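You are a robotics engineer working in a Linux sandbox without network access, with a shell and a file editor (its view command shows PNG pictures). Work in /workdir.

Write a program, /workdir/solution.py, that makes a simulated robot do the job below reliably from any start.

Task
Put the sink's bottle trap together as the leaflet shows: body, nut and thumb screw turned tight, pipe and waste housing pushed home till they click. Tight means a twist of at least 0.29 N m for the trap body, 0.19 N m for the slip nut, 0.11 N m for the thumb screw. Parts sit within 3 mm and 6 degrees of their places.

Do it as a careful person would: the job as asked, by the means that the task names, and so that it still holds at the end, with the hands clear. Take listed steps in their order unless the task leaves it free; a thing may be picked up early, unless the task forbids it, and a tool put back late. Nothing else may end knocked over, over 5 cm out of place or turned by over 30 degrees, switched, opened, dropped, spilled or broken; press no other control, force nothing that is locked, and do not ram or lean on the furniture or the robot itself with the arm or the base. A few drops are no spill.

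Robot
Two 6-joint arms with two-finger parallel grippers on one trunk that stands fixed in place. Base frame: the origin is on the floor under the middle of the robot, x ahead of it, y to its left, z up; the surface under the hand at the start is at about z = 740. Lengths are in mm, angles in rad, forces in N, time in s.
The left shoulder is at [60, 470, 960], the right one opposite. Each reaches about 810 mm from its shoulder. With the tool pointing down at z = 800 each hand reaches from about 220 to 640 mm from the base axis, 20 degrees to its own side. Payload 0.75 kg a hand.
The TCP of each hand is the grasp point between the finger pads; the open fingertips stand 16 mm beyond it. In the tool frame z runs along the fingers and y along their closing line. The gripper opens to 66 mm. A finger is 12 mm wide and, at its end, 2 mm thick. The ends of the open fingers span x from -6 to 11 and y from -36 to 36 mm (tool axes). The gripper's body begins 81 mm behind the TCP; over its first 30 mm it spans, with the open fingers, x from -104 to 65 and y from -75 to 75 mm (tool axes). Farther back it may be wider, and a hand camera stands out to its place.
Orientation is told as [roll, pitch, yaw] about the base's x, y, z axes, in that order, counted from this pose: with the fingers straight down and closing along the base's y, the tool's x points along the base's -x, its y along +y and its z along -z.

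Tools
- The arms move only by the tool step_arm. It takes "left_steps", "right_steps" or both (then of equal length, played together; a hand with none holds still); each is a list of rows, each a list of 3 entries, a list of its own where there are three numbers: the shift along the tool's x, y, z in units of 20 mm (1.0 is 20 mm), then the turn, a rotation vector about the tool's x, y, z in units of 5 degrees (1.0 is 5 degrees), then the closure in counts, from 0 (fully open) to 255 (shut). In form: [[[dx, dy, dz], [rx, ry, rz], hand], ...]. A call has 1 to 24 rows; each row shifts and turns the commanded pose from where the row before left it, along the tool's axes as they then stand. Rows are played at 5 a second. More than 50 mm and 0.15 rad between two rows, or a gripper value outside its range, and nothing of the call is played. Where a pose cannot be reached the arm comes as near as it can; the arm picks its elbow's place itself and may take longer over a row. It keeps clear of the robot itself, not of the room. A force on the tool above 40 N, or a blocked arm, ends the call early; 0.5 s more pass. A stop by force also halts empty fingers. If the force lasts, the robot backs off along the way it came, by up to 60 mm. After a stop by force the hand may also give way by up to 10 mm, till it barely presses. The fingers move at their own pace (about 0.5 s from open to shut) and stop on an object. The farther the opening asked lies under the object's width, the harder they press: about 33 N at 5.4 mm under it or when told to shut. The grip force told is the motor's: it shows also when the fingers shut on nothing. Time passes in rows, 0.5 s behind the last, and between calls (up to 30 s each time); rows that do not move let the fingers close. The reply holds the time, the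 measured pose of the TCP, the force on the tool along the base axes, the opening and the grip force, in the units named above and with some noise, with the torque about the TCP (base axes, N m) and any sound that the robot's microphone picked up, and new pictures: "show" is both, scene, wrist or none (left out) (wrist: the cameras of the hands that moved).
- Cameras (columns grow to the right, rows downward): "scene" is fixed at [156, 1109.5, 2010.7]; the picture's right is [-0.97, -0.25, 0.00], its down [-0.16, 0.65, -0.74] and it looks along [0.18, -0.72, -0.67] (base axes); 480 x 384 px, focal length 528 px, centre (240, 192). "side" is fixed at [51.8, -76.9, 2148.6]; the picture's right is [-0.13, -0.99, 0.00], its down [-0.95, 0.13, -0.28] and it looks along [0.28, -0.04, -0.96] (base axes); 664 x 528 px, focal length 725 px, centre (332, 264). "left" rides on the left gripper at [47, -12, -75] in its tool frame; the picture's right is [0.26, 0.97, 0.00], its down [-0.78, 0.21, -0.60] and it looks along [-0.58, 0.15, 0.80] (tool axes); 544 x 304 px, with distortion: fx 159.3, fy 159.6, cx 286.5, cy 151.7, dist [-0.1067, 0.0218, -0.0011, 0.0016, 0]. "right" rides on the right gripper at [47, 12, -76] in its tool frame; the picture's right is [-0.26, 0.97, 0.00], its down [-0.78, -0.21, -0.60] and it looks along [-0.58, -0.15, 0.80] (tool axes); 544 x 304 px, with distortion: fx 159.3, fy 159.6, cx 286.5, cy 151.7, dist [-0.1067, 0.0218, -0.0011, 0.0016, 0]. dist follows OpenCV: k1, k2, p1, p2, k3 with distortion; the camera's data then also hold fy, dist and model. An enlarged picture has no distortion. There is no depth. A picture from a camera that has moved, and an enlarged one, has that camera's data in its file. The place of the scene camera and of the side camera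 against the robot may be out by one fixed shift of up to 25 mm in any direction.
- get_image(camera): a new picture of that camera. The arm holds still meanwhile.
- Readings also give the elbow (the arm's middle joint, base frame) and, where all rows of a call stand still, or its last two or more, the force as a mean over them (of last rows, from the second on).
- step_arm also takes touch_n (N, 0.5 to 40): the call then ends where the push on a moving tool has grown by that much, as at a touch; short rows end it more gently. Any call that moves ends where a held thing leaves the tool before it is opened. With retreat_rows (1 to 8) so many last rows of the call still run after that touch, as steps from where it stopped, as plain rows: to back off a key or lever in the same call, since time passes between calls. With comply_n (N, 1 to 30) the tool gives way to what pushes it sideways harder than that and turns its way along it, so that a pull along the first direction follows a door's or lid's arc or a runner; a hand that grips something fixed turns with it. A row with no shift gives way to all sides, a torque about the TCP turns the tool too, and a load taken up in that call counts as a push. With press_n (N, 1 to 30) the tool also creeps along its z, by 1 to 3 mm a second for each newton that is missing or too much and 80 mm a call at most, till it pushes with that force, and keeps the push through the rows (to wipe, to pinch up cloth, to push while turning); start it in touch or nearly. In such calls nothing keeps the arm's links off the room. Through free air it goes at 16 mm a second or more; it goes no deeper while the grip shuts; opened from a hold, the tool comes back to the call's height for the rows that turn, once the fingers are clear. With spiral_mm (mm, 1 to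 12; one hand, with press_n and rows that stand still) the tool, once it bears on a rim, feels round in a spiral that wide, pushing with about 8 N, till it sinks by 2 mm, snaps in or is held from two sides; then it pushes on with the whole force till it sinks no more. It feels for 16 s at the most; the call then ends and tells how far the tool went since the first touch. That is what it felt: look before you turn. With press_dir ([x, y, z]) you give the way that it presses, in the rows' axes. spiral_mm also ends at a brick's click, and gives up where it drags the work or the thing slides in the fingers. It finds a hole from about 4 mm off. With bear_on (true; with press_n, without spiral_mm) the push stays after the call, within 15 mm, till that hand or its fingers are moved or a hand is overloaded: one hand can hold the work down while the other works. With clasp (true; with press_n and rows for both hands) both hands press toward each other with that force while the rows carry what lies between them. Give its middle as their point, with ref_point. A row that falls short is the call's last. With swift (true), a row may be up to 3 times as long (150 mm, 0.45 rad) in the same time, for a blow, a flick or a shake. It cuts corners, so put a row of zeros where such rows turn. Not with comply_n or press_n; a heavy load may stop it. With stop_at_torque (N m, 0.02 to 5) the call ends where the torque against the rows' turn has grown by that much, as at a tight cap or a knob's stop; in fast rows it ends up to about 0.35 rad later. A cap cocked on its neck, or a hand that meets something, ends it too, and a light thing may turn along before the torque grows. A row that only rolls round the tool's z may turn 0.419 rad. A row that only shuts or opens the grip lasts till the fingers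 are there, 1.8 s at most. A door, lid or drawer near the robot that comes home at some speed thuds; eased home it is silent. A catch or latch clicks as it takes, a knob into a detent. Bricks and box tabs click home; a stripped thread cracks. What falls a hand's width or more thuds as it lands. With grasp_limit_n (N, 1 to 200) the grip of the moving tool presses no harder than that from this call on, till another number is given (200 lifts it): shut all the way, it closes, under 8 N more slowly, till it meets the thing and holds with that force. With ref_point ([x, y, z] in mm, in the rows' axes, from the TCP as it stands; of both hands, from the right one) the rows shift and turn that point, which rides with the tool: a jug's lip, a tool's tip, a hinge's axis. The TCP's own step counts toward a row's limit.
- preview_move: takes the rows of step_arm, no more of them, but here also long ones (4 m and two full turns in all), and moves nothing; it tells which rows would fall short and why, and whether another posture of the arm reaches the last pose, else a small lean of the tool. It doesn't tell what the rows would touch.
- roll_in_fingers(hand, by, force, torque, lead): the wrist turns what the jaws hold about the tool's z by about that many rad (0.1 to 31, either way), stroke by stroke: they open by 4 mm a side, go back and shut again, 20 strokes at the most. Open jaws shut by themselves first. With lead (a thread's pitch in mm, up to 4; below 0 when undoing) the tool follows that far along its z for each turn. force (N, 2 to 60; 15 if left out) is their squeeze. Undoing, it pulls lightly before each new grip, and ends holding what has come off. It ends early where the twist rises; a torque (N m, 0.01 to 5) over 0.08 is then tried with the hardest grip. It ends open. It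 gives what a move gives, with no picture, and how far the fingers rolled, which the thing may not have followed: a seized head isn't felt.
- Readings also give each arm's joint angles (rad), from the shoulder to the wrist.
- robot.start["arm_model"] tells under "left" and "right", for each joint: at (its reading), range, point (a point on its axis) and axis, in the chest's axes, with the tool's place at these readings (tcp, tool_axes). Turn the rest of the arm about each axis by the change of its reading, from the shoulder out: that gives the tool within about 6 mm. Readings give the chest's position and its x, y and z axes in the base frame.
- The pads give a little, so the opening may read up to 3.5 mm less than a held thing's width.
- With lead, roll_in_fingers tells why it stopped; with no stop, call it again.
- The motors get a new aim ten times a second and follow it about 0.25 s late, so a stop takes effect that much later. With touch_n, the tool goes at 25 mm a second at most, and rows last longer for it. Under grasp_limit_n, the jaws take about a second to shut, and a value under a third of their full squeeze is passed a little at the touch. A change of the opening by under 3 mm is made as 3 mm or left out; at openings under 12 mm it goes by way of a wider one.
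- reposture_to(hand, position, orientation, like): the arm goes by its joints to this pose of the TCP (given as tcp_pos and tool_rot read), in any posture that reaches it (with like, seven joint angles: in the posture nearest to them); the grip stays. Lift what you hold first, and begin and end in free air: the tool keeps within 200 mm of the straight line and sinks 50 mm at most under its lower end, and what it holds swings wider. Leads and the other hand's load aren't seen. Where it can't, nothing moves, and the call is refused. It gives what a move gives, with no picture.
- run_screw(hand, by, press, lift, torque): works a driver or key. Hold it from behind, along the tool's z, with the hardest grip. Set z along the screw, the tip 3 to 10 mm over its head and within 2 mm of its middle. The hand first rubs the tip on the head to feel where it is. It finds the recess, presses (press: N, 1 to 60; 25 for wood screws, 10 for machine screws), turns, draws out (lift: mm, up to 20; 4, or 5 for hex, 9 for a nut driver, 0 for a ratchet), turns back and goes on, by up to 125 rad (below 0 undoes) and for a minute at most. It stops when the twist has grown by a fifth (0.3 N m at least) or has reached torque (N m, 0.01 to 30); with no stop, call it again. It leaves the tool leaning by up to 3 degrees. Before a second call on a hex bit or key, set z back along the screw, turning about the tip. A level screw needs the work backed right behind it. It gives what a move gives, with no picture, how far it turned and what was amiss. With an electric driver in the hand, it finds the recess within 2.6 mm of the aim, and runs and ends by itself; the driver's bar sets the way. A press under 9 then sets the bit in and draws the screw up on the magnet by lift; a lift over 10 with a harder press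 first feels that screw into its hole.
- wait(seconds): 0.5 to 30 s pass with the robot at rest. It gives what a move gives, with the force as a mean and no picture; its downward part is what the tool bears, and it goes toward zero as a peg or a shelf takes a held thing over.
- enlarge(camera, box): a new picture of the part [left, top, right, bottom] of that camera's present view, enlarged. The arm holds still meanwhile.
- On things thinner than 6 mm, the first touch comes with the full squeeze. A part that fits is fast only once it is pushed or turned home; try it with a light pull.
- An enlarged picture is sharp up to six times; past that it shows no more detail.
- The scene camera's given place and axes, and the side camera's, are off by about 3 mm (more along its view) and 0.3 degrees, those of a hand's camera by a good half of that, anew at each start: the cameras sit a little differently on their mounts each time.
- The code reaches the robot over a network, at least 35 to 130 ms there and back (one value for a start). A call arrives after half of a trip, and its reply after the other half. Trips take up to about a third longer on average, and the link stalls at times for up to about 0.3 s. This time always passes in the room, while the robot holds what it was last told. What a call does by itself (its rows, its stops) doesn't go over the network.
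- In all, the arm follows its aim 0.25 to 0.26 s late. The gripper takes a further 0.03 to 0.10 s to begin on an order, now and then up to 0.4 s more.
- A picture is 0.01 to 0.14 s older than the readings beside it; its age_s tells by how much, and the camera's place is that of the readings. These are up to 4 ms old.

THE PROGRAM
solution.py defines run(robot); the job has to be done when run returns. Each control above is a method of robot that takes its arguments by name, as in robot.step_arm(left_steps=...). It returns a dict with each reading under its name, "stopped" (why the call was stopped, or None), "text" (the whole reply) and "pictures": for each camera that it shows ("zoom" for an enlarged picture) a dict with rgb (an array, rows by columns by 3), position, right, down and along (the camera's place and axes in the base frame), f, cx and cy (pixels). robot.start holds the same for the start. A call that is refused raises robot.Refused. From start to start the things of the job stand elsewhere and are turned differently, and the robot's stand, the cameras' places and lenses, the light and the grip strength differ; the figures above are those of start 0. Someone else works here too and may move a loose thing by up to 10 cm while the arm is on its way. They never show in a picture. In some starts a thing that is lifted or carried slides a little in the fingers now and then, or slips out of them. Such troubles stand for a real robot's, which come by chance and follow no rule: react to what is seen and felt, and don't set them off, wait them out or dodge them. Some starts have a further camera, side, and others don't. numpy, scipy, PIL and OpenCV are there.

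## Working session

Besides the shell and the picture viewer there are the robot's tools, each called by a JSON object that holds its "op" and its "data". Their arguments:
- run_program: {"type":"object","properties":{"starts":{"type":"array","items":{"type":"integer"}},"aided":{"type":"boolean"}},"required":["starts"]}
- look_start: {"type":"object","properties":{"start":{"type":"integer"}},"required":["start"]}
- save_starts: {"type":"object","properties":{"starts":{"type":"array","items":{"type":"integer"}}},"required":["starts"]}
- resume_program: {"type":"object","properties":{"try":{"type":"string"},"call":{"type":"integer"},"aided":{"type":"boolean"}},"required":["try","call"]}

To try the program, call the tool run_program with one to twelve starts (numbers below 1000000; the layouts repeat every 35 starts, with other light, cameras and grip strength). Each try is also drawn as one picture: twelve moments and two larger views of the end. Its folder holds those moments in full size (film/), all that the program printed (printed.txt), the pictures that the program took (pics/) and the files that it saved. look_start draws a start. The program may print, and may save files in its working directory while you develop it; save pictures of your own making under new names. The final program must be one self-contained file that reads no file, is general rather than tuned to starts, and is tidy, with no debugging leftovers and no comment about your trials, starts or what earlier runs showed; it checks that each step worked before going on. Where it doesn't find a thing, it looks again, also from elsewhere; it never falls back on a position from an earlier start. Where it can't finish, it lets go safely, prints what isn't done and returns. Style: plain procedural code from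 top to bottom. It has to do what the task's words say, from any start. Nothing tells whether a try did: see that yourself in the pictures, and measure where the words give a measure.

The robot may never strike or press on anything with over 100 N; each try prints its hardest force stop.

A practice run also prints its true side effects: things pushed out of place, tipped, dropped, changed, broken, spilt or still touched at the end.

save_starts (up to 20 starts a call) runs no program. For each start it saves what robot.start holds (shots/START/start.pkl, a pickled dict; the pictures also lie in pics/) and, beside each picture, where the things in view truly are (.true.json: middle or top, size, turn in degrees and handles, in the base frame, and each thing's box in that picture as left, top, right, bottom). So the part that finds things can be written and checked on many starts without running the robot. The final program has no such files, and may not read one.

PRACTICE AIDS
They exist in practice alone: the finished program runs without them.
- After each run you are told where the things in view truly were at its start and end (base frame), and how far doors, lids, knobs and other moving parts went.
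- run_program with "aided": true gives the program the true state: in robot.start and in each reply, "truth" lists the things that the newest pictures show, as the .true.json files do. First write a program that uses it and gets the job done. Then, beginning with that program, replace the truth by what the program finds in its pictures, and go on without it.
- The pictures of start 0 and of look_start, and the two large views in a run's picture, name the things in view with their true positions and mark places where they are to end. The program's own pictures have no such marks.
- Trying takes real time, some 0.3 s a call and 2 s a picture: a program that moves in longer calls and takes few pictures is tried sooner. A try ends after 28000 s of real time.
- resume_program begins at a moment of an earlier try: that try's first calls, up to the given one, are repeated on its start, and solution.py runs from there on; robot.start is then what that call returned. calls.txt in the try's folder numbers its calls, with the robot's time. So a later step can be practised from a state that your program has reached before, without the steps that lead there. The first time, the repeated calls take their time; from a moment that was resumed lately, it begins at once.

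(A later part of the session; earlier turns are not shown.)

```bash
cd /workdir && cat src/4_motion.py
```

```text
# ---------------------------------------------------------------- moving

OPEN = 66.0
TRAVEL_FLOOR = BOARD_TOP + 43
STAND_EDGE = np.array([205, 833])  # x and z of the upper front edge of the robot's own stand
PARKED = {hand: np.array([.1 * SIDE[hand], -.45, 1.8, 0, 1.79, 0]) for hand in HANDS}
JOINT_STIFFNESS = np.array([43, 265, 227, 10, 37, 10]) * 1e3  # N mm for each rad that a joint is off its aim

# The gripper behind its fingers, as balls in the tool frame: x, y, z, radius.
GRIPPER_BALLS = np.array(
    [(x, y, z, 15) for x in (-10, 12) for y in (-62, -31, 0, 31, 62) for z in (-94, -112)]
    + [(-84, 0, -104, 27), (-50, 0, -120, 22), (47, 0, -82, 18), (0, 0, -140, 34), (0, 0, -172, 34), (0, 0, -200, 38)],
    float)


class Trouble(Exception):
    """A step did not go as planned."""


def arm_balls(hand, joints, width):
    """Centres and radii of balls that stand for the fingers, the gripper and the forearm."""
    tool, _, places = chain(hand, joints + state.errors[ERROR_SLOT[hand]][:6])
    fingers = np.vstack(finger_points(width))
    centres = np.vstack([apply(tool, fingers), apply(tool, GRIPPER_BALLS[:, :3]), np.linspace(places[4], places[2], 7)[1:]])
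    return apply(foot_pose(hand), centres), np.r_[np.zeros(len(fingers)), GRIPPER_BALLS[:, 3], [42] * 6]


def held_by(hand):
    return next((thing for thing in state.things.values() if thing.hand == hand), None)


def distance_to(thing, points):
    """Distance from points to the drums that enclose the thing."""
    distances, local = [], apply(inv(pose_of(thing)), points)
    for to_piece, drums in thing.shape.drums:
        x, y, z = apply(to_piece, local).T[:, :, None]
        out = np.array([np.hypot(x, y) - drums[:, 0], np.maximum(z - drums[:, 2], drums[:, 1] - z)])
        distances.append(norm(np.maximum(out, 0), axis=0) + np.minimum(out.max(0), 0))
    return np.hstack(distances).min(1)


def clearance(hand, joints, width=None, spare=(), at_work=False):
    """The least room between an arm with its load and the board, the leaflet, the things and the robot.

    At work, the load is not counted and the fingers may come right down to the table."""
    centres, radii = arm_balls(hand, joints, state.width[hand] if width is None else width)
    load = held_by(hand)
    if load and not at_work:
        points = apply(tool_pose(hand, joints) @ own_pose(load), load.shape.hull)
        centres, radii = np.vstack([centres, points]), np.r_[radii, np.zeros(len(points))]
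    room = centres[:, 2] - (np.where(radii == 0, TABLE_TOP - 50, BOARD_TOP) if at_work else TRAVEL_FLOOR)
    beyond = centres[:, 0] - state.leaflet_x - .36 * (np.minimum(centres[:, 2], 1005) - TABLE_TOP)
    room = np.minimum(room, np.maximum.reduce([-beyond, centres[:, 2] - 1010, state.leaflet_y - centres[:, 1]]))
    room = np.minimum(room, norm(np.maximum(centres[:, ::2] - STAND_EDGE, 0), axis=1))
    for thing in state.things.values():
        if thing is not load and thing.name not in spare:
            if (norm(centres - middle_of(thing), axis=1) - radii).min() < thing.shape.size + 40:
                room = np.minimum(room, distance_to(thing, centres))
    if "arm" not in spare:
        others, sizes = arm_balls(OTHER[hand], state.joints[OTHER[hand]], state.width[OTHER[hand]])
        room = np.minimum(room, (norm(centres[:, None] - others, axis=2) - sizes).min(1) - 5)
    return min((room - radii).min(), 40)


def note(reply):
    """Keeps the readings of a reply; the tool's pose gives the joints their last digits."""
    for hand in HANDS:
        roll, pitch, yaw = reply[hand + "_tool_rot"]
        turn = rot(Z * yaw) @ rot(Y * pitch) @ rot(X * roll) @ pointing(0)
        joints = np.array(reply[hand + "_joint angles"])[[0, 1, 3, 4, 5, 6]]
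        joints[[0, 3, 5]] *= -SIDE[hand]
        state.joints[hand] = joints_near(hand, joints, frame(turn, reply[hand + "_tcp_pos"]), 1)
        state.width[hand] = reply[hand + "_gripper_width"]
    state.reply = reply
    state.heard += "".join(line for line in reply["text"].splitlines() if line.startswith("heard"))


def play(hand, aims, **options):
    """Sends the arm's aim through these poses (as the motors read them). Tells whether it got through."""
    rows, closure = [], int(round(255 * (1 - state.opening[hand] / OPEN)))
    for aim in aims:
        twist = twist_to(state.aim[hand], aim)
        only_rolls = norm(twist[3:] @ aim[:3, :2]) < 1e-9
        count = int(max(norm(twist[:3]) / 49, norm(twist[3:]) / (.41 if only_rolls else .147))) + 1
        for pose in between(state.aim[hand], aim, count):
            step, state.aim[hand] = inv(state.aim[hand]) @ pose, pose
            rows.append([np.round(step[:3, 3] / 20, 6).tolist(), np.round(np.degrees(rotvec(step)) / 5, 6).tolist(), closure])
    for first in range(0, len(rows), 24):
        note(state.robot.step_arm(**{hand + "_steps": rows[first:first + 24]}, **options))
        if state.reply["stopped"] or "out of reach" in state.reply["text"]:
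            state.aim[hand] = read_pose(hand, state.joints[hand])
            return False
    return True


def pause(hand, rows=1):
    play(hand, [state.aim[hand]] * rows)


def joint_path(hand, corners, stride):
    """Joint readings along straight legs in joint space, easing in and out, each step a legal row."""
    dense = np.vstack([corners[:1]] + [np.linspace(a, b, 13)[1:] for a, b in zip(corners, corners[1:])])
    poses = [read_pose(hand, joints) for joints in dense]
    steps = [max(norm(a[:3, 3] - b[:3, 3]) / stride, norm(rotvec(inv(a) @ b)) / .125, np.abs(turn).max() / .2, 1e-6)
             for a, b, turn in zip(poses, poses[1:], np.diff(dense, axis=0))]
    gone = np.r_[0, np.cumsum(steps)]
    count = int(gone[-1] + 2.2)
    pace = np.minimum(1, .45 * np.minimum(np.arange(count) + 1, count - np.arange(count)))
    stops = np.cumsum(pace) / pace.sum() * gone[-1]
    return np.array([np.interp(stops, gone, column) for column in dense.T]).T


def raised(hand, joints, lift):
    """Joints with the tool this much higher, drawn in toward the shoulder if the reach asks for it."""
    pose = tool_pose(hand, joints)
    for back in (0, .3, .7, 1.2):
        higher = joints_for(hand, shift(lift * (Z - back * heading(joints[0]))) @ pose)
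        if higher is not None and np.abs(higher - joints).max() < 1:
            return higher
    return joints - [0, lift / 500, 0, 0, 0, 0]


def find_path(hand, goal, spare=()):
    start = state.joints[hand]
    ends = [(tool_pose(hand, joints)[:3, 3], clearance(hand, joints, spare=spare)) for joints in (start, goal)]
    routes = [[start, raised(hand, start, a), raised(hand, goal, b), goal]
              for a, b in ((0, 0), (40, 0), (0, 40), (40, 40), (110, 30), (30, 110), (110, 110), (230, 40), (40, 230),
                           (230, 230))]
    routes += [[start, raised(hand, start, lift), PARKED[hand], raised(hand, goal, lift), goal] for lift in (60, 200)]
    for route in map(np.array, routes):
        if min(start[4], goal[4]) < 0:  # The wrist passes through its straight pose only in the arm's own plane.
            route[1:-1, [3, 5]] = 0
        for joints in joint_path(hand, route, 15):
            place = tool_pose(hand, joints)[:3, 3]
            needed = min([22] + [room - 3 + .2 * norm(place - end) for end, room in ends])
            if clearance(hand, joints, spare=spare) < needed:
                break
        else:
            return joint_path(hand, route, 20 if held_by(hand) else 36)
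    return None


def movable(hand):
    """What can be moved out of this hand's way: the other arm, unless it has hold of something."""
    return ["arm"] if state.grip[OTHER[hand]] is None else []


def travel(hand, goal):
    """Takes an arm to these joints through free air, moving the other one aside if it is in the way."""
    crowded = clearance(hand, goal) < min(20, clearance(hand, goal, spare=movable(hand)))
    path = None if crowded else find_path(hand, goal)
    if path is None and movable(hand) and goal is not PARKED[hand]:
        park(OTHER[hand])
        path = find_path(hand, goal)
    if path is None:
        raise Trouble(f"the {hand} arm has no free way")
    aims = [read_pose(hand, joints) for joints in path]
    if not play(hand, [read_pose(hand, state.joints[hand])] + aims + aims[-1:]):
        raise Trouble(f"the {hand} arm was stopped: {state.reply['stopped']}")


def park(hand):
    if np.abs(state.joints[hand] - PARKED[hand]).max() > .2:
        travel(hand, PARKED[hand])


def slide(hand, vector, stride=8.0, **options):
    """Shifts the arm's aim along a straight line without turning it."""
    count = int(norm(vector) / stride) + 1
    return play(hand, [shift(vector * (k + 1) / count) @ state.aim[hand] for k in range(count)], **options)


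def start_up(robot):
    state.robot, state.joints, state.width, state.heard = robot, {}, {}, ""
    note(robot.start)
    state.lens = robot.start["pictures"]
    state.aim = {hand: read_pose(hand, state.joints[hand]) for hand in HANDS}
    state.mount = {hand: inv(state.aim[hand]) @ picture_pose(state.lens[hand]) for hand in HANDS}
    state.opening, state.grip = dict.fromkeys(HANDS, OPEN), dict.fromkeys(HANDS)
    state.errors, state.errors_cov = np.zeros(36), np.diag(ERROR_SPREAD ** 2)
    state.things, state.sighted, state.wood = {}, [], {}
    state.shapes, state.holds, state.on_pegs = dict(SHAPES), dict(HOLDS), set(RINGS)
    state.leaflet_x, state.leaflet_y = 570, -1000
```

```bash
cd /workdir && cat src/3a_vision.py src/3b_finding.py
```

```text
# ---------------------------------------------------------------- pictures

def picture_pose(picture):
    return frame(rot(rotvec(np.c_[picture["right"], picture["down"], picture["along"]])), picture["position"])


def snapshot(hand, box):
    """An enlarged picture of a hand camera, with the arms' joints at that moment."""
    picture = state.robot.enlarge(camera=hand, box=[int(v) for v in box])["pictures"]["zoom"]
    state.joints[hand] = joints_near(hand, state.joints[hand], picture_pose(picture) @ inv(state.mount[hand]), .03)
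    return Record(hand=hand, joints=dict(state.joints), widths=dict(state.width), rgb=np.asarray(picture["rgb"]),
                  f=picture["f"], centre=np.array([picture["cx"], picture["cy"]]), maps={})


def box_around(hand, points):
    """The part of a hand camera's picture that holds these points of the room."""
    lens = state.lens[hand]
    seen = apply(inv(tool_pose(hand) @ camera_mount(hand)), points)
    flat = np.clip(seen[:, :2] / np.maximum(seen[:, 2:], 10), -2, 2)
    r2 = (flat ** 2).sum(1, keepdims=True)
    pixels = lens["f"] * flat * (1 + lens["dist"][0] * r2 + lens["dist"][1] * r2 ** 2) + [lens["cx"], lens["cy"]]
    size = np.array(np.shape(lens["rgb"])[1::-1])
    span = size * np.clip((np.ptp(pixels, axis=0) / size).max(), 1 / 6, 1)
    corner = np.clip((pixels.min(0) + pixels.max(0) - span) / 2, 0, size - span)
    return np.r_[corner, corner + span]


def project(view, points):
    return view.f * points[..., :2] / points[..., 2:] + view.centre


def edge_normals(view, points, ways):
    along = unit(project(view, points + .1 * ways) - project(view, points))
    return np.c_[along[:, 1], -along[:, 0]]


def pixel_effect(view, points, normals, about):
    """How far each point's image moves along its normal for a twist of the thing."""
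    push = view.f / points[:, 2:] * np.c_[normals, -(normals * points[:, :2]).sum(1) / points[:, 2]]
    return np.c_[push, np.cross(points - about, push)]


def in_picture(view, points):
    pixels = project(view, points)
    return ((pixels > 2) & (pixels < np.array(view.rgb.shape[1::-1]) - 3)).all(1) & (points[:, 2] > 10)


def in_glare(view, points):
    """Which points fall where sunlight has burnt the picture out."""
    if "glare" not in view.maps:
        view.maps["glare"] = cv2.erode(view.rgb.min(2), np.ones((7, 7))) > 238
    columns, rows = np.round(project(view, points)).astype(int).T
    return view.maps["glare"][rows, columns]


def unhidden(view, points, others=()):
    """Which points (camera frame) are not behind a finger, the other arm or another thing."""
    to_camera = inv(tool_pose(view.hand, view.joints[view.hand]) @ camera_mount(view.hand))
    free = np.ones(len(points), bool)
    for hand in HANDS:
        for corners in finger_points(view.widths[hand]):
            planes = ConvexHull(apply(to_camera @ tool_pose(hand, view.joints[hand]), corners)).equations
            slope = points @ planes[:, :3].T + 1e-9
            cut = (1.2 - planes[:, 3]) / slope
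            free &= np.where(slope < 0, cut, 0).max(1) > np.where(slope > 0, cut, 1).min(1)
    centres, radii = arm_balls(OTHER[view.hand], view.joints[OTHER[view.hand]], 0)
    centres, ways = apply(to_camera, centres[radii > 10]), unit(points)
    along = np.clip(ways @ centres.T, 0, norm(points, axis=1, keepdims=True))
    free &= (norm(along[..., None] * ways[:, None] - centres, axis=2) > radii[radii > 10]).all(1)
    for other in others:
        pose = expected_view(other, view)[0]
        middle = apply(pose, other.shape.middle)
        if len(points) and norm(np.cross(ways, middle), axis=1).min() < other.shape.size:
            hits = ray_hits(other.shape, apply(inv(pose), points), -ways @ pose[:3, :3])
            free &= ~((hits > 1) & (hits < norm(points, axis=1, keepdims=True))).any(1)
    return free


PAD = 200


def edge_maps(view, scale):
    """The picture's edges at a smaller scale, one padded map for each of twelve directions."""
    if scale not in view.maps:
        small = cv2.resize(view.rgb, None, fx=scale, fy=scale, interpolation=cv2.INTER_AREA)
        small = cv2.GaussianBlur(small.astype(np.float32), (0, 0), .6)
        gx, gy = cv2.Scharr(small, -1, 1, 0) / 32, cv2.Scharr(small, -1, 0, 1) / 32
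        a, b = (gx * gx - gy * gy).sum(2), (2 * gx * gy).sum(2)
        strength = np.hypot(a, b) / (.35 + small.mean(2) / 150) ** 2
        strength, way = strength / (strength + 36), np.arctan2(b, a)
        maps = [strength * (np.maximum(np.cos(way - k * PI / 6), 0) ** 4 - .15) for k in range(12)]
        view.maps[scale] = np.array([np.pad(cv2.GaussianBlur(m, (0, 0), 1), PAD) for m in maps], np.float32)
    return view.maps[scale]


def shift_scores(view, scale, points, ways, weights, radius):
    """How well an outline matches the picture's edges at each shift up to radius (scaled pixels)."""
    maps = edge_maps(view, scale)
    windows = np.lib.stride_tricks.sliding_window_view(maps, (2 * radius + 1,) * 2, axis=(1, 2))
    normals = edge_normals(view, points, ways)
    way = np.round(np.arctan2(normals[:, 1], normals[:, 0]) * 12 / PI).astype(int) % 12
    corner = np.round((project(view, points) + .5) * scale - .5).astype(int) + PAD - radius
    corner = np.clip(corner, 0, np.array(windows.shape[2:0:-1]) - 1)
    return np.tensordot(weights.astype(np.float32), windows[way, corner[:, 1], corner[:, 0]], 1) / weights.sum()


def clear_outline(view, shape, pose, gap, others):
    points, ways, weights = outline(shape, pose, gap)
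    keep = in_picture(view, points) & unhidden(view, points, others)
    keep[keep] = ~in_glare(view, points[keep])
    return points[keep], ways[keep], weights[keep], weights[keep].sum() / weights.sum()


def rough_fit(view, shape, pose, cov, others):
    """Searches the poses that the belief allows for the one whose outline matches best."""
    middle = apply(pose, shape.middle)
    points, ways, weights, _ = clear_outline(view, shape, pose, 2.5, others)
    if len(points) < 12:
        return pose
    scale = min(1.0, round(1.4 * middle[2] / view.f, 2))
    effect = scale * np.array([pixel_effect(view, points, np.tile(n, (len(points), 1)), middle) for n in np.eye(2)])
    slide = effect.mean(1)
    slide_cov = slide @ cov @ slide.T + .01 * np.eye(2)
    per_slide = cov @ slide.T @ np.linalg.inv(slide_cov)
    rest = np.linalg.cholesky(cov - per_slide @ slide @ cov + 1e-10 * np.eye(6))
    across = scale * pixel_effect(view, points, edge_normals(view, points, ways), middle)
    _, sizes, modes = np.linalg.svd(across @ rest / np.sqrt(len(points)), full_matrices=False)
    radius = int(np.clip(3 * np.sqrt(slide_cov.diagonal().max()), 1, 70))
    slides = np.stack(np.meshgrid(*[np.arange(-radius, radius + 1)] * 2), -1)
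    penalty = ((slides @ np.linalg.inv(slide_cov)) * slides).sum(2)
    counts = [min(int(2.2 * size + .3), most) for size, most in zip(sizes, (5, 2, 1))]
    best = (-np.inf, pose)
    for amounts in itertools.product(*[np.arange(-n, n + 1) * 2.6 / (n + .5) for n in counts]):
        twist = rest @ (amounts @ modes[:3])
        move = twisted(np.eye(4), twist, middle)
        scores = shift_scores(view, scale, apply(move, points), ways @ move[:3, :3].T, weights, radius)
        scores = scores - .004 * (penalty + np.dot(amounts, amounts))
        if scores.max() > best[0]:
            best = (scores.max(), twisted(pose, twist + per_slide @ slides.reshape(-1, 2)[scores.argmax()], middle))
    return best[1]


def edges_across(image, pixels, normals, span):
    """The four strongest edges on a line across each outline point: offsets and strengths."""
    steps = np.arange(-span - 1.5, span + 1.6, .5)
    colours = 0
    for aside in (-1.5, 0, 1.5):
        start = pixels + aside * np.c_[-normals[:, 1], normals[:, 0]]
        at = (start[:, None] + steps[:, None] * normals[:, None]).astype(np.float32)
        colours = colours + cv2.remap(image, at[..., 0], at[..., 1], cv2.INTER_CUBIC, borderMode=cv2.BORDER_REPLICATE) / 3
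    contrast = norm(colours[:, 2:] - colours[:, :-2], axis=2) / (.35 + colours[:, 1:-1].mean(2) / 150)
    a, b, c = contrast[:, :-2], contrast[:, 1:-1], contrast[:, 2:]
    peaks = np.where((b > a) & (b >= c), b, 0)
    offsets = steps[2:-2] + np.clip(.25 * (a - c) / np.minimum(a - 2 * b + c, -1e-6), -1, 1)
    order = np.argsort(-peaks, 1)[:, :4]
    return np.take_along_axis(offsets, order, 1), np.take_along_axis(peaks, order, 1)


def match(view, thing, others=()):
    """Fits the thing's outline to a picture. The result's support is the share of it found as edges."""
    shape = thing.shape
    expected, by_arms, by_own = expected_view(thing, view)
    by_arms = by_arms - by_own @ thing.gain
    sight = apply(expected, shape.middle)
    noise = np.diag([.12] * 3 + [.012] * 3) ** 2
    noise[:3, :3] += np.outer(sight, sight) * (.2 / shape.size) ** 2
    cov = by_arms @ state.errors_cov @ by_arms.T + by_own @ thing.cov @ by_own.T + 4 * noise
    belief = np.linalg.inv(cov)
    pose = rough_fit(view, shape, expected, cov, others)
    if norm(pose_gap(shape, pose, expected) * np.repeat([1, shape.size], 3)) > 4:
        pose = rough_fit(view, shape, pose, np.linalg.inv(belief + np.diag([.1] * 3 + [100] * 3)), others)
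    image = cv2.GaussianBlur(view.rgb.astype(np.float32), (0, 0), .7)
    zoom = view.f / sight[2]
    result = Record(hand=view.hand, joints=view.joints, support=0, share=0, age=0, pose=pose, surprise=0)
    for slack in (.6 * zoom + .5, .3 * zoom + .6, .15 * zoom + .6, .05 * zoom + .65, .05 * zoom + .65):
        points, ways, weights, result.share = clear_outline(view, shape, pose, 1, others)
        if len(points) < 30:
            return result
        middle = apply(pose, shape.middle)
        normals = edge_normals(view, points, ways)
        offsets, strengths = edges_across(image, project(view, points), normals, int(3 * slack + 2))
        quality = strengths ** 2 / (strengths ** 2 + 36) * np.sqrt(strengths / (strengths[:, :1] + 1e-6))
        effect = pixel_effect(view, points, normals, middle)
        moved, twist = pose_gap(shape, pose, expected), np.zeros(6)
        for _ in range(8):
            odds = quality * np.exp(-.5 * ((offsets - (effect @ twist)[:, None]) / slack) ** 2)
            odds *= weights[:, None] / (odds.sum(1, keepdims=True) + .15)
            normal, pull = effect.T * odds.sum(1) @ effect / 4, effect.T @ (odds * offsets).sum(1) / 4
            twist = np.linalg.solve(normal + belief, pull - belief @ moved)
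        result.pose, pose = pose, twisted(pose, twist, middle)
    result.offset = np.linalg.solve(normal + np.diag([1e-4] * 3 + [1] * 3), pull)
    result.weight = np.linalg.solve(np.eye(6) + normal @ noise, normal)
    by_direction = np.linalg.solve(normals.T * weights @ normals + np.eye(2), normals.T * odds.sum(1) @ normals)
    result.support = min(odds.sum() / weights.sum(), np.linalg.eigvals(by_direction).real.min() + .1)
    result.surprise = (moved + twist) @ belief @ (moved + twist)
    return result


# ---------------------------------------------------------------- finding parts in a picture

# The leans of its axis (degrees) at which a part comes to rest; the first is how it is laid out.
RESTS = {"bowl": (0, 180, 84), "seal": (0, 18), "body": (91, 0, 180), "washer": (0, 23), "nut": (0, 180, 90),
         "pipe": (87.4, 0, 180), "housing": (0, 180, 72, 90), "gasket": (0, 18), "strainer": (0, 180, 38, 160),
         "screw": (90, 180, 68)}
RINGS = ("seal", "washer", "gasket")
PEG_HEIGHT = 10.0


def resting_poses(shape, lean, level):
    """The part's poses at rest over the origin, in steps of yaw."""
    steps = max(1, int(max(shape.size, 32) * np.sin(lean)))
    for roll in (1.31, -1.31) if steps > 1 and shape.hull[:, 0].max() > 40 else (0,):
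        for yaw in np.arange(steps) * 2 * PI / steps:
            turn = rot(Z * yaw) @ rot(Y * lean) @ rot(Z * roll)
            yield frame(turn, np.r_[-(turn @ shape.middle)[:2], level - (shape.hull @ turn[2]).min()])


def from_above(view):
    """The picture redrawn as if its camera looked straight down, at two pixels to the mm."""
    camera = tool_pose(view.hand, view.joints[view.hand]) @ camera_mount(view.hand)
    above = frame(pointing(0), camera[:3, 3])
    height = camera[2, 3] - BOARD_TOP - 15
    lens = np.array([[view.f, 0, view.centre[0]], [0, view.f, view.centre[1]], [0, 0, 1]])
    warp = np.diag([2 * height, 2 * height, 1]) @ (inv(above) @ camera)[:3, :3] @ np.linalg.inv(lens)
    rows, columns = view.rgb.shape[:2]
    corners = np.array([[0, 0, 1], [columns, 0, 1], [0, rows, 1], [columns, rows, 1]]) @ warp.T
    corners = np.clip(corners[:, :2] / np.maximum(corners[:, 2:], .05), -1000, 1000)
    low = corners.min(0)
    warp = np.array([[1, 0, -low[0]], [0, 1, -low[1]], [0, 0, 1]]) @ warp
    rgb = cv2.warpPerspective(view.rgb, warp, (np.ptp(corners, axis=0) + 9).astype(int).tolist(),
                              borderMode=cv2.BORDER_REPLICATE)
    return Record(rgb=rgb, f=2 * height, centre=-low, maps={}, pose=above, to_view=inv(camera) @ above)


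def busy_spots(view, top):
    """Places on the table where edges of many directions meet, as they do on a part."""
    maps = np.maximum(edge_maps(top, .35)[:, PAD:-PAD, PAD:-PAD], 0)
    busy = np.sort([cv2.GaussianBlur(m, (0, 0), 13) for m in maps], axis=0)[:8].mean(0)
    rows, columns = np.nonzero((busy == cv2.dilate(busy, np.ones((25, 25)))) & (busy > .0025))
    points = np.c_[np.c_[columns, rows] / .35 - top.centre, np.full(len(rows), top.f)] / 2
    seen = apply(top.to_view, points)
    spots = apply(top.pose, points)[in_picture(view, seen) & unhidden(view, seen)]
    return spots[(spots[:, 0] > 170) & (spots[:, 0] < 780) & (np.abs(spots[:, 1]) < 680)]


def tints(rgb):
    """Redness and yellowness of colours, free of their brightness."""
    light = np.log(rgb + 8.0)
    return light[..., :2] - light[..., 1:]


def wood_tint(views):
    """The board's tint in a camera, by which that camera's colour cast is allowed for."""
    tint = tints(np.array([view.rgb[::4, ::4] for view in views])).reshape(-1, 2)
    warmth = tint @ [.5, .85]
    return np.median(tint[warmth > np.percentile(warmth, 90) - .2], 0)


def coloured_like(name, hand, rgb):
    """Which of these pixels have the colour of the part or of paper."""
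    red, yellow = np.moveaxis(tints(rgb) - state.wood[hand], -1, 0)
    cool, crimson = -(1.05 * red + 1.75 * yellow), red - .55 * yellow
    light, burnt = np.log(rgb.mean(-1) + 8), rgb.min(-1) > 225
    if name == "seal":
        return (light < np.percentile(light, 65) - .55) & (cool < 1.9) & (crimson < .2)
    if name == "washer":
        return cool > 1.9
    if name == "gasket":
        return crimson > .17
    if name == "screw":
        return (yellow > .15) & (crimson < -.13)
    if name == "paper":
        return (np.abs(cool - .95) < .3) & (np.abs(crimson) < .07) & ~burnt
    return (cool > .55) & (cool < 2) & (crimson < .17) | burnt


def colour_match(name, view, shape, pose):
    """From 0 to 1: the part's colour inside its outline, none in its bore, and no leaflet round it."""
    middle = apply(pose, shape.middle)
    across = unit(np.cross(middle, X))
    grid = np.linspace(-1.3, 1.3, 27) * shape.size
    points = (middle + grid[:, None, None] * across + grid[:, None] * unit(np.cross(middle, across))).reshape(-1, 3)
    points = points[in_picture(view, points) & unhidden(view, points)]
    inside = np.isfinite(ray_hits(shape, apply(inv(pose), points), unit(points) @ pose[:3, :3])).any(1)
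    pixels = np.round(project(view, points)).astype(int)
    sides = ConvexHull(project(view, apply(pose, shape.hull))).equations
    outside = (pixels @ sides[:, :2].T + sides[:, 2]).max(1) > -1
    if inside.sum() < 5 or outside.sum() < 5:
        return 0
    rgb = view.rgb[pixels[:, 1], pixels[:, 0]]
    like = coloured_like(name, view.hand, rgb)
    bore = ~inside & ~outside
    merit = like[inside].mean() * (1 - .6 * like[bore].sum() / (bore.sum() + 15))
    return merit * (1 - .8 * coloured_like("paper", view.hand, rgb)[outside].mean())


def best_rests(top, name, lean, spot):
    """The few resting poses near a spot whose outlines match the edges best, with their scores."""
    shape = state.shapes[name]
    scale, radius = (.35, 26) if shape.size > 25 else (.6, 40)
    scored = []
    for pose in resting_poses(shape, np.radians(lean), BOARD_TOP + PEG_HEIGHT * (name in state.on_pegs)):
        pose = inv(top.pose) @ shift(spot * [1, 1, 0]) @ pose
        scores = shift_scores(top, scale, *outline(shape, pose, shape.size / 10), radius)
        row, column = np.unravel_index(scores.argmax(), scores.shape)
        scored.append((scores.max(), shift(np.r_[column - radius, row - radius, 0] / (2 * scale)) @ pose))
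    return sorted(scored, key=lambda pair: -pair[0])[:3]


def candidates(view, wanted, spots=None):
    """Likely poses in one picture for the wanted parts, {name: leans}, at given spots or anywhere."""
    top = from_above(view)
    spots = busy_spots(view, top) if spots is None else spots
    found = []
    for name, leans in wanted.items():
        shape = state.shapes[name]
        colour = cv2.blur(coloured_like(name, view.hand, top.rgb[::4, ::4]).astype(np.float32), (35, 35))
        bests = []
        for spot, lean in itertools.product(spots, leans):
            pixel = project(top, apply(inv(top.pose), spot)).astype(int) // 4
            column, row = np.clip(pixel, 0, np.array(colour.shape[::-1]) - 1)
            if colour[row, column] > (.15 if shape.size > 40 else .015):
                bests += [(score * colour_match(name, view, shape, top.to_view @ pose), top.pose @ pose)
                          for score, pose in best_rests(top, name, lean, spot)]
        for score, pose in sorted(bests, key=lambda pair: -pair[0])[:5 + len(leans) // 3]:
            sway = .03 if len(leans) < 5 else .1
            thing = new_thing(name, pose, [3, 3, 6, sway, sway, .12])
            _, by_arms, by_own = expected_view(thing, view)
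            thing.gain = np.linalg.solve(by_own, by_arms)
            sighting = match(view, thing) if score > .03 else None
            if sighting and sighting.share > .5:
                seen = top.pose @ inv(top.to_view) @ sighting.pose
                merit = sighting.support ** 2 * colour_match(name, view, shape, sighting.pose) * sighting.share ** .3
                found.append(Record(name=name, pose=seen, place=apply(seen, shape.middle), merit=merit, sighting=sighting))
    view.maps = {}
    return sorted(found, key=lambda candidate: -candidate.merit)
```

```bash
cd /workdir && cat src/5_looking.py
```

```text
# ---------------------------------------------------------------- looking

# Views of a part: the turn of the line of sight from the arm's bearing, its tilt and the hand's roll.
VIEWS_ROUND = ((0, .3, 0), (.6, .7, 1.3), (-.6, .7, -1.3), (0, .1, -2.5), (1.3, .9, 0), (-1.3, .9, 0), (PI, .3, 2.3))
NUDGED = [5, 5, 1, .02, .02, .1]
SLID = [2, 1, 3, .04, .12, .08]
SETTLED = [3, 3, 3, .06, .06, .2]
PINCHED = [3, 1, .7, .15, .15, .1]


def viewing_pose(hand, target, distance, yaw, tilt, spin, inward=.15):
    """The tool pose from which its camera sees the target past the fingers, looking along yaw and tilt."""
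    camera = camera_mount(hand)[:3, 3]
    sight = unit(Z - inward * unit(camera * [1, 1, 0]))
    turn = pointing(yaw, tilt, spin) @ swing(sight, Z)
    return frame(turn, target - turn @ (camera + distance * sight))


def nearer_hand(place):
    return "left" if place[1] > 0 else "right"


def overview(hand, place):
    """A picture from high above of about 450 by 230 mm of the table round a place."""
    target = np.r_[place[:2], BOARD_TOP]
    for tilt in np.arange(0, 1, .1):
        yaw = bearing(hand, target)
        joints = joints_for(hand, viewing_pose(hand, target, 400, yaw, tilt, yaw + .26 * SIDE[hand], .06))
        if joints is not None and clearance(hand, joints, spare=movable(hand)) > 30:
            travel(hand, joints)
            return snapshot(hand, [170, 0, 404, 131])
    raise Trouble("a part of the table cannot be seen from above")


def face(hand, target, wish, distance=180):
    """Brings the hand's camera to the free place nearest to the wished view of a point."""
    offsets = sorted(itertools.product(range(-4, 5), range(-3, 5), range(-3, 4), range(4)), key=norm)
    for offset in offsets:
        turn, tilt, spin, farther = np.r_[wish, distance] + np.multiply(offset, [.3, .15, .5, 25])
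        joints = joints_for(hand, viewing_pose(hand, target, farther, bearing(hand, target) + turn, tilt, spin))
        if joints is not None and joints[4] > 0 and clearance(hand, joints, spare=movable(hand)) > 28:
            return travel(hand, joints)
    raise Trouble("a part cannot be looked at closely")


def picture_of(hand, place, radius):
    return snapshot(hand, box_around(hand, place + radius * np.vstack([np.eye(3), -np.eye(3)])))


def picture_with(hand, names, margin=10):
    points = np.vstack([apply(pose_of(state.things[name]), state.things[name].shape.hull) for name in names])
    return snapshot(hand, box_around(hand, np.vstack([points + margin * way for way in (X, -X, Y, -Y)])))


def loosen(name, spread):
    """Starts a new belief about a thing that may have been moved by about this much."""
    thing = state.things[name]
    state.things[name] = new_thing(name, own_pose(thing), spread, thing.hand)


def fits(sighting):
    return sighting.support > .62 and sighting.share > .2 and sighting.surprise < 30


def sight(view, name, spread=None, guesses=()):
    """Tells whether the picture shows the thing where it is believed, or within spread of that or of a guess.
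    Keeps what it shows."""
    thing = state.things[name]
    others = [other for other in state.things.values() if other is not thing]
    sighting = match(view, thing, others)
    for pose in [own_pose(thing), *guesses] if spread is not None else ():
        moved = new_thing(name, pose, spread, thing.hand)
        second = match(view, moved, others)
        if fits(second) and (not fits(sighting) or second.support > sighting.support + .03):
            thing, sighting = moved, second
    if fits(sighting):
        state.things[name] = thing
        add_sighting(thing, sighting)
    return fits(sighting)


def askew(pose, lean, offset):
    """The pose shifted by offset and tipped by lean toward each of eight sides."""
    return [pose @ frame(rot(lean * np.cross(Z, way)), offset * way) for way in map(heading, np.arange(8) * PI / 4)]


def set_level(thing):
    """A part found standing on the board or the table stands level there, which tells the arms' tilt."""
    pose = own_pose(thing)
    for level in [BOARD_TOP + PEG_HEIGHT] if thing.name in state.on_pegs else [BOARD_TOP, TABLE_TOP]:
        if angle(pose[:3, 2], Z) < .05 and abs(pose[2, 3] - level) < (15 if thing.name in state.on_pegs else 4):
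            upright = frame(rot(np.cross(pose[:3, 2], Z)) @ pose[:3, :3], np.r_[pose[:2, 3], level])
            thing.guess, thing.pivot = upright, apply(upright, thing.shape.middle)
            thing.twist, thing.spread = pose_gap(thing.shape, pose, upright), np.array([30, 30, .5, .01, .01, .2])
            adjust()


def identify(hand, place, names, views=2):
    """Looks closely at a place from several sides and keeps whichever of these parts lies there."""
    face(hand, place, VIEWS_ROUND[0], 150 + max(state.shapes[name].size for name in names))
    view = picture_of(hand, place, 35 + max(state.shapes[name].size for name in names))
    spots = [place + 25 * heading(k * PI / 2) for k in range(4)] if views > 2 else [place]
    for leans in (RESTS, dict.fromkeys(names, range(0, 181, 15))):
        found = [c for c in candidates(view, {name: leans[name] for name in names}, spots)
                 if c.merit > .2 and c.sighting.support > .67 and (views > 2 or is_vacant(c))]
        if found:
            break
    else:
        return False
    best = max(found, key=lambda c: c.merit * c.sighting.support ** 6)
    thing = state.things[best.name] = new_thing(best.name, best.pose, [30, 30, 30, .3, .3, .3])
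    add_sighting(thing, best.sighting)
    for wish in VIEWS_ROUND[1:] if len(state.things) % 2 else VIEWS_ROUND[2:0:-1] + VIEWS_ROUND[3:]:
        face(hand, middle_of(thing), wish)
        sight(picture_with(hand, [best.name], 25 if views > 2 else 10), best.name)
        if len(thing.sightings) >= views:
            break
    if len(thing.sightings) < 2:
        state.sighted.pop()
        del state.things[best.name]
        adjust()
        return False
    set_level(thing)
    return True


def is_vacant(candidate):
    """Whether a part could rest at the candidate's pose, in front of the leaflet and not inside another."""
    lowest = apply(candidate.pose, state.shapes[candidate.name].hull)[:, 2].min()
    x, y, _ = candidate.place
    return (TABLE_TOP - 12 < lowest < BOARD_TOP + 20 and (x < state.leaflet_x + 20 or y < state.leaflet_y)
            and all(norm((middle_of(thing) - candidate.place)[:2]) > 25 for thing in state.things.values()
                    if thing.name in RESTS))


def pick_out(views, names, rests, close_views=2):
    """Goes to the likeliest places in these pictures, best first, till all these parts are identified."""
    wanted = {name: RESTS[name][:rests] for name in names if name not in state.things}
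    found = [c for view in views for c in candidates(view, wanted)]
    tried = []
    for c in sorted(found, key=lambda c: -c.merit):
        missing = [name for name in names if name not in state.things]
        if (c.name in missing and c.merit > .08 and len(tried) < 3 + len(wanted) and (close_views > 2 or is_vacant(c))
                and all(norm((c.place - place)[:2]) > 20 for place in tried)):
            tried.append(c.place)
            identify(c.sighting.hand if close_views > 2 else nearer_hand(c.place), c.place, missing, close_views)
    return all(name in state.things for name in names)


def sweep(hand, offset=0):
    """Overviews of this hand's half of the table."""
    near, far = (40, 300) if hand == "left" else (-170, -430)
    return [overview(hand, np.array(place) + offset) for place in ((330, far), (490, far), (490, near), (330, near))]


def search(names, rests=None, close_views=2, hands=HANDS):
    """Sweeps the table from changing places till these parts are found."""
    for offset in ((-50, 60), (60, -70), (0, 130)):
        if all(name in state.things for name in names):
            return
        pick_out([view for hand in hands for view in sweep(hand, offset)], names, rests, close_views)
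    missing = [name for name in names if name not in state.things]
    if missing:
        raise Trouble("cannot find the " + " and the ".join(missing))


def find_again(name):
    """Looks for a part that is not where it was believed: first round that place, then everywhere."""
    state.on_pegs.discard(name)
    if name in state.things:
        place = middle_of(state.things.pop(name))
        if pick_out([overview(nearer_hand(place), place + 60 * way * X) for way in (-1, 1)], [name], None):
            return
    search([name])


def locate_board():
    """Places the board, its pegs and its block by the rings on the pegs."""
    known = np.array([FIXTURES[name + " peg"] for name in RINGS])
    seen = np.array([middle_of(state.things[name])[:2] for name in RINGS])
    pairs = sorted(itertools.combinations(range(3), 2), key=lambda p: -norm(known[p[0]] - known[p[1]]))
    for i, j in pairs:
        along = (seen[i] - seen[j]) / (known[i] - known[j])[1]
        if abs(norm(along) - 1) < .03 and abs(along[0]) < .1:
            break
    turn = rot(Z * np.arctan2(-along[0], along[1]))
    state.board = frame(turn, np.r_[seen[i] - turn[:2, :2] @ known[i], BOARD_TOP])
    state.leaflet_x, state.leaflet_y = state.board[:2, 3] + [190, -80]
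    for name, place in FIXTURES.items():
        state.things[name] = new_thing(name, state.board @ shift([*place, 0]), [5, 5, 1, .005, .005, .03])


def survey():
    """Learns each arm's errors on a coloured ring, then finds the board and all the other parts."""
    views = {}
    for hand in HANDS:
        park(hand)
    for hand, ring in (("left", "washer"), ("right", "gasket")):
        views[hand] = sweep(hand)
        state.wood[hand] = wood_tint(views[hand])
        pick_out(views[hand], [ring], 1, len(VIEWS_ROUND))
        search([ring], 1, len(VIEWS_ROUND), [hand])
    state.leaflet_x, state.leaflet_y = middle_of(state.things["gasket"])[:2] + [250, 50]
    pick_out(views["left"] + views["right"], list(RESTS), 1)
    search(list(RESTS))
    far_hand = OTHER[state.things["bowl"].sightings[0].hand]
    for wish in VIEWS_ROUND[:2]:
        face(far_hand, middle_of(state.things["bowl"]), wish)
        sight(picture_with(far_hand, ["bowl"], 20), "bowl")
    locate_board()
```

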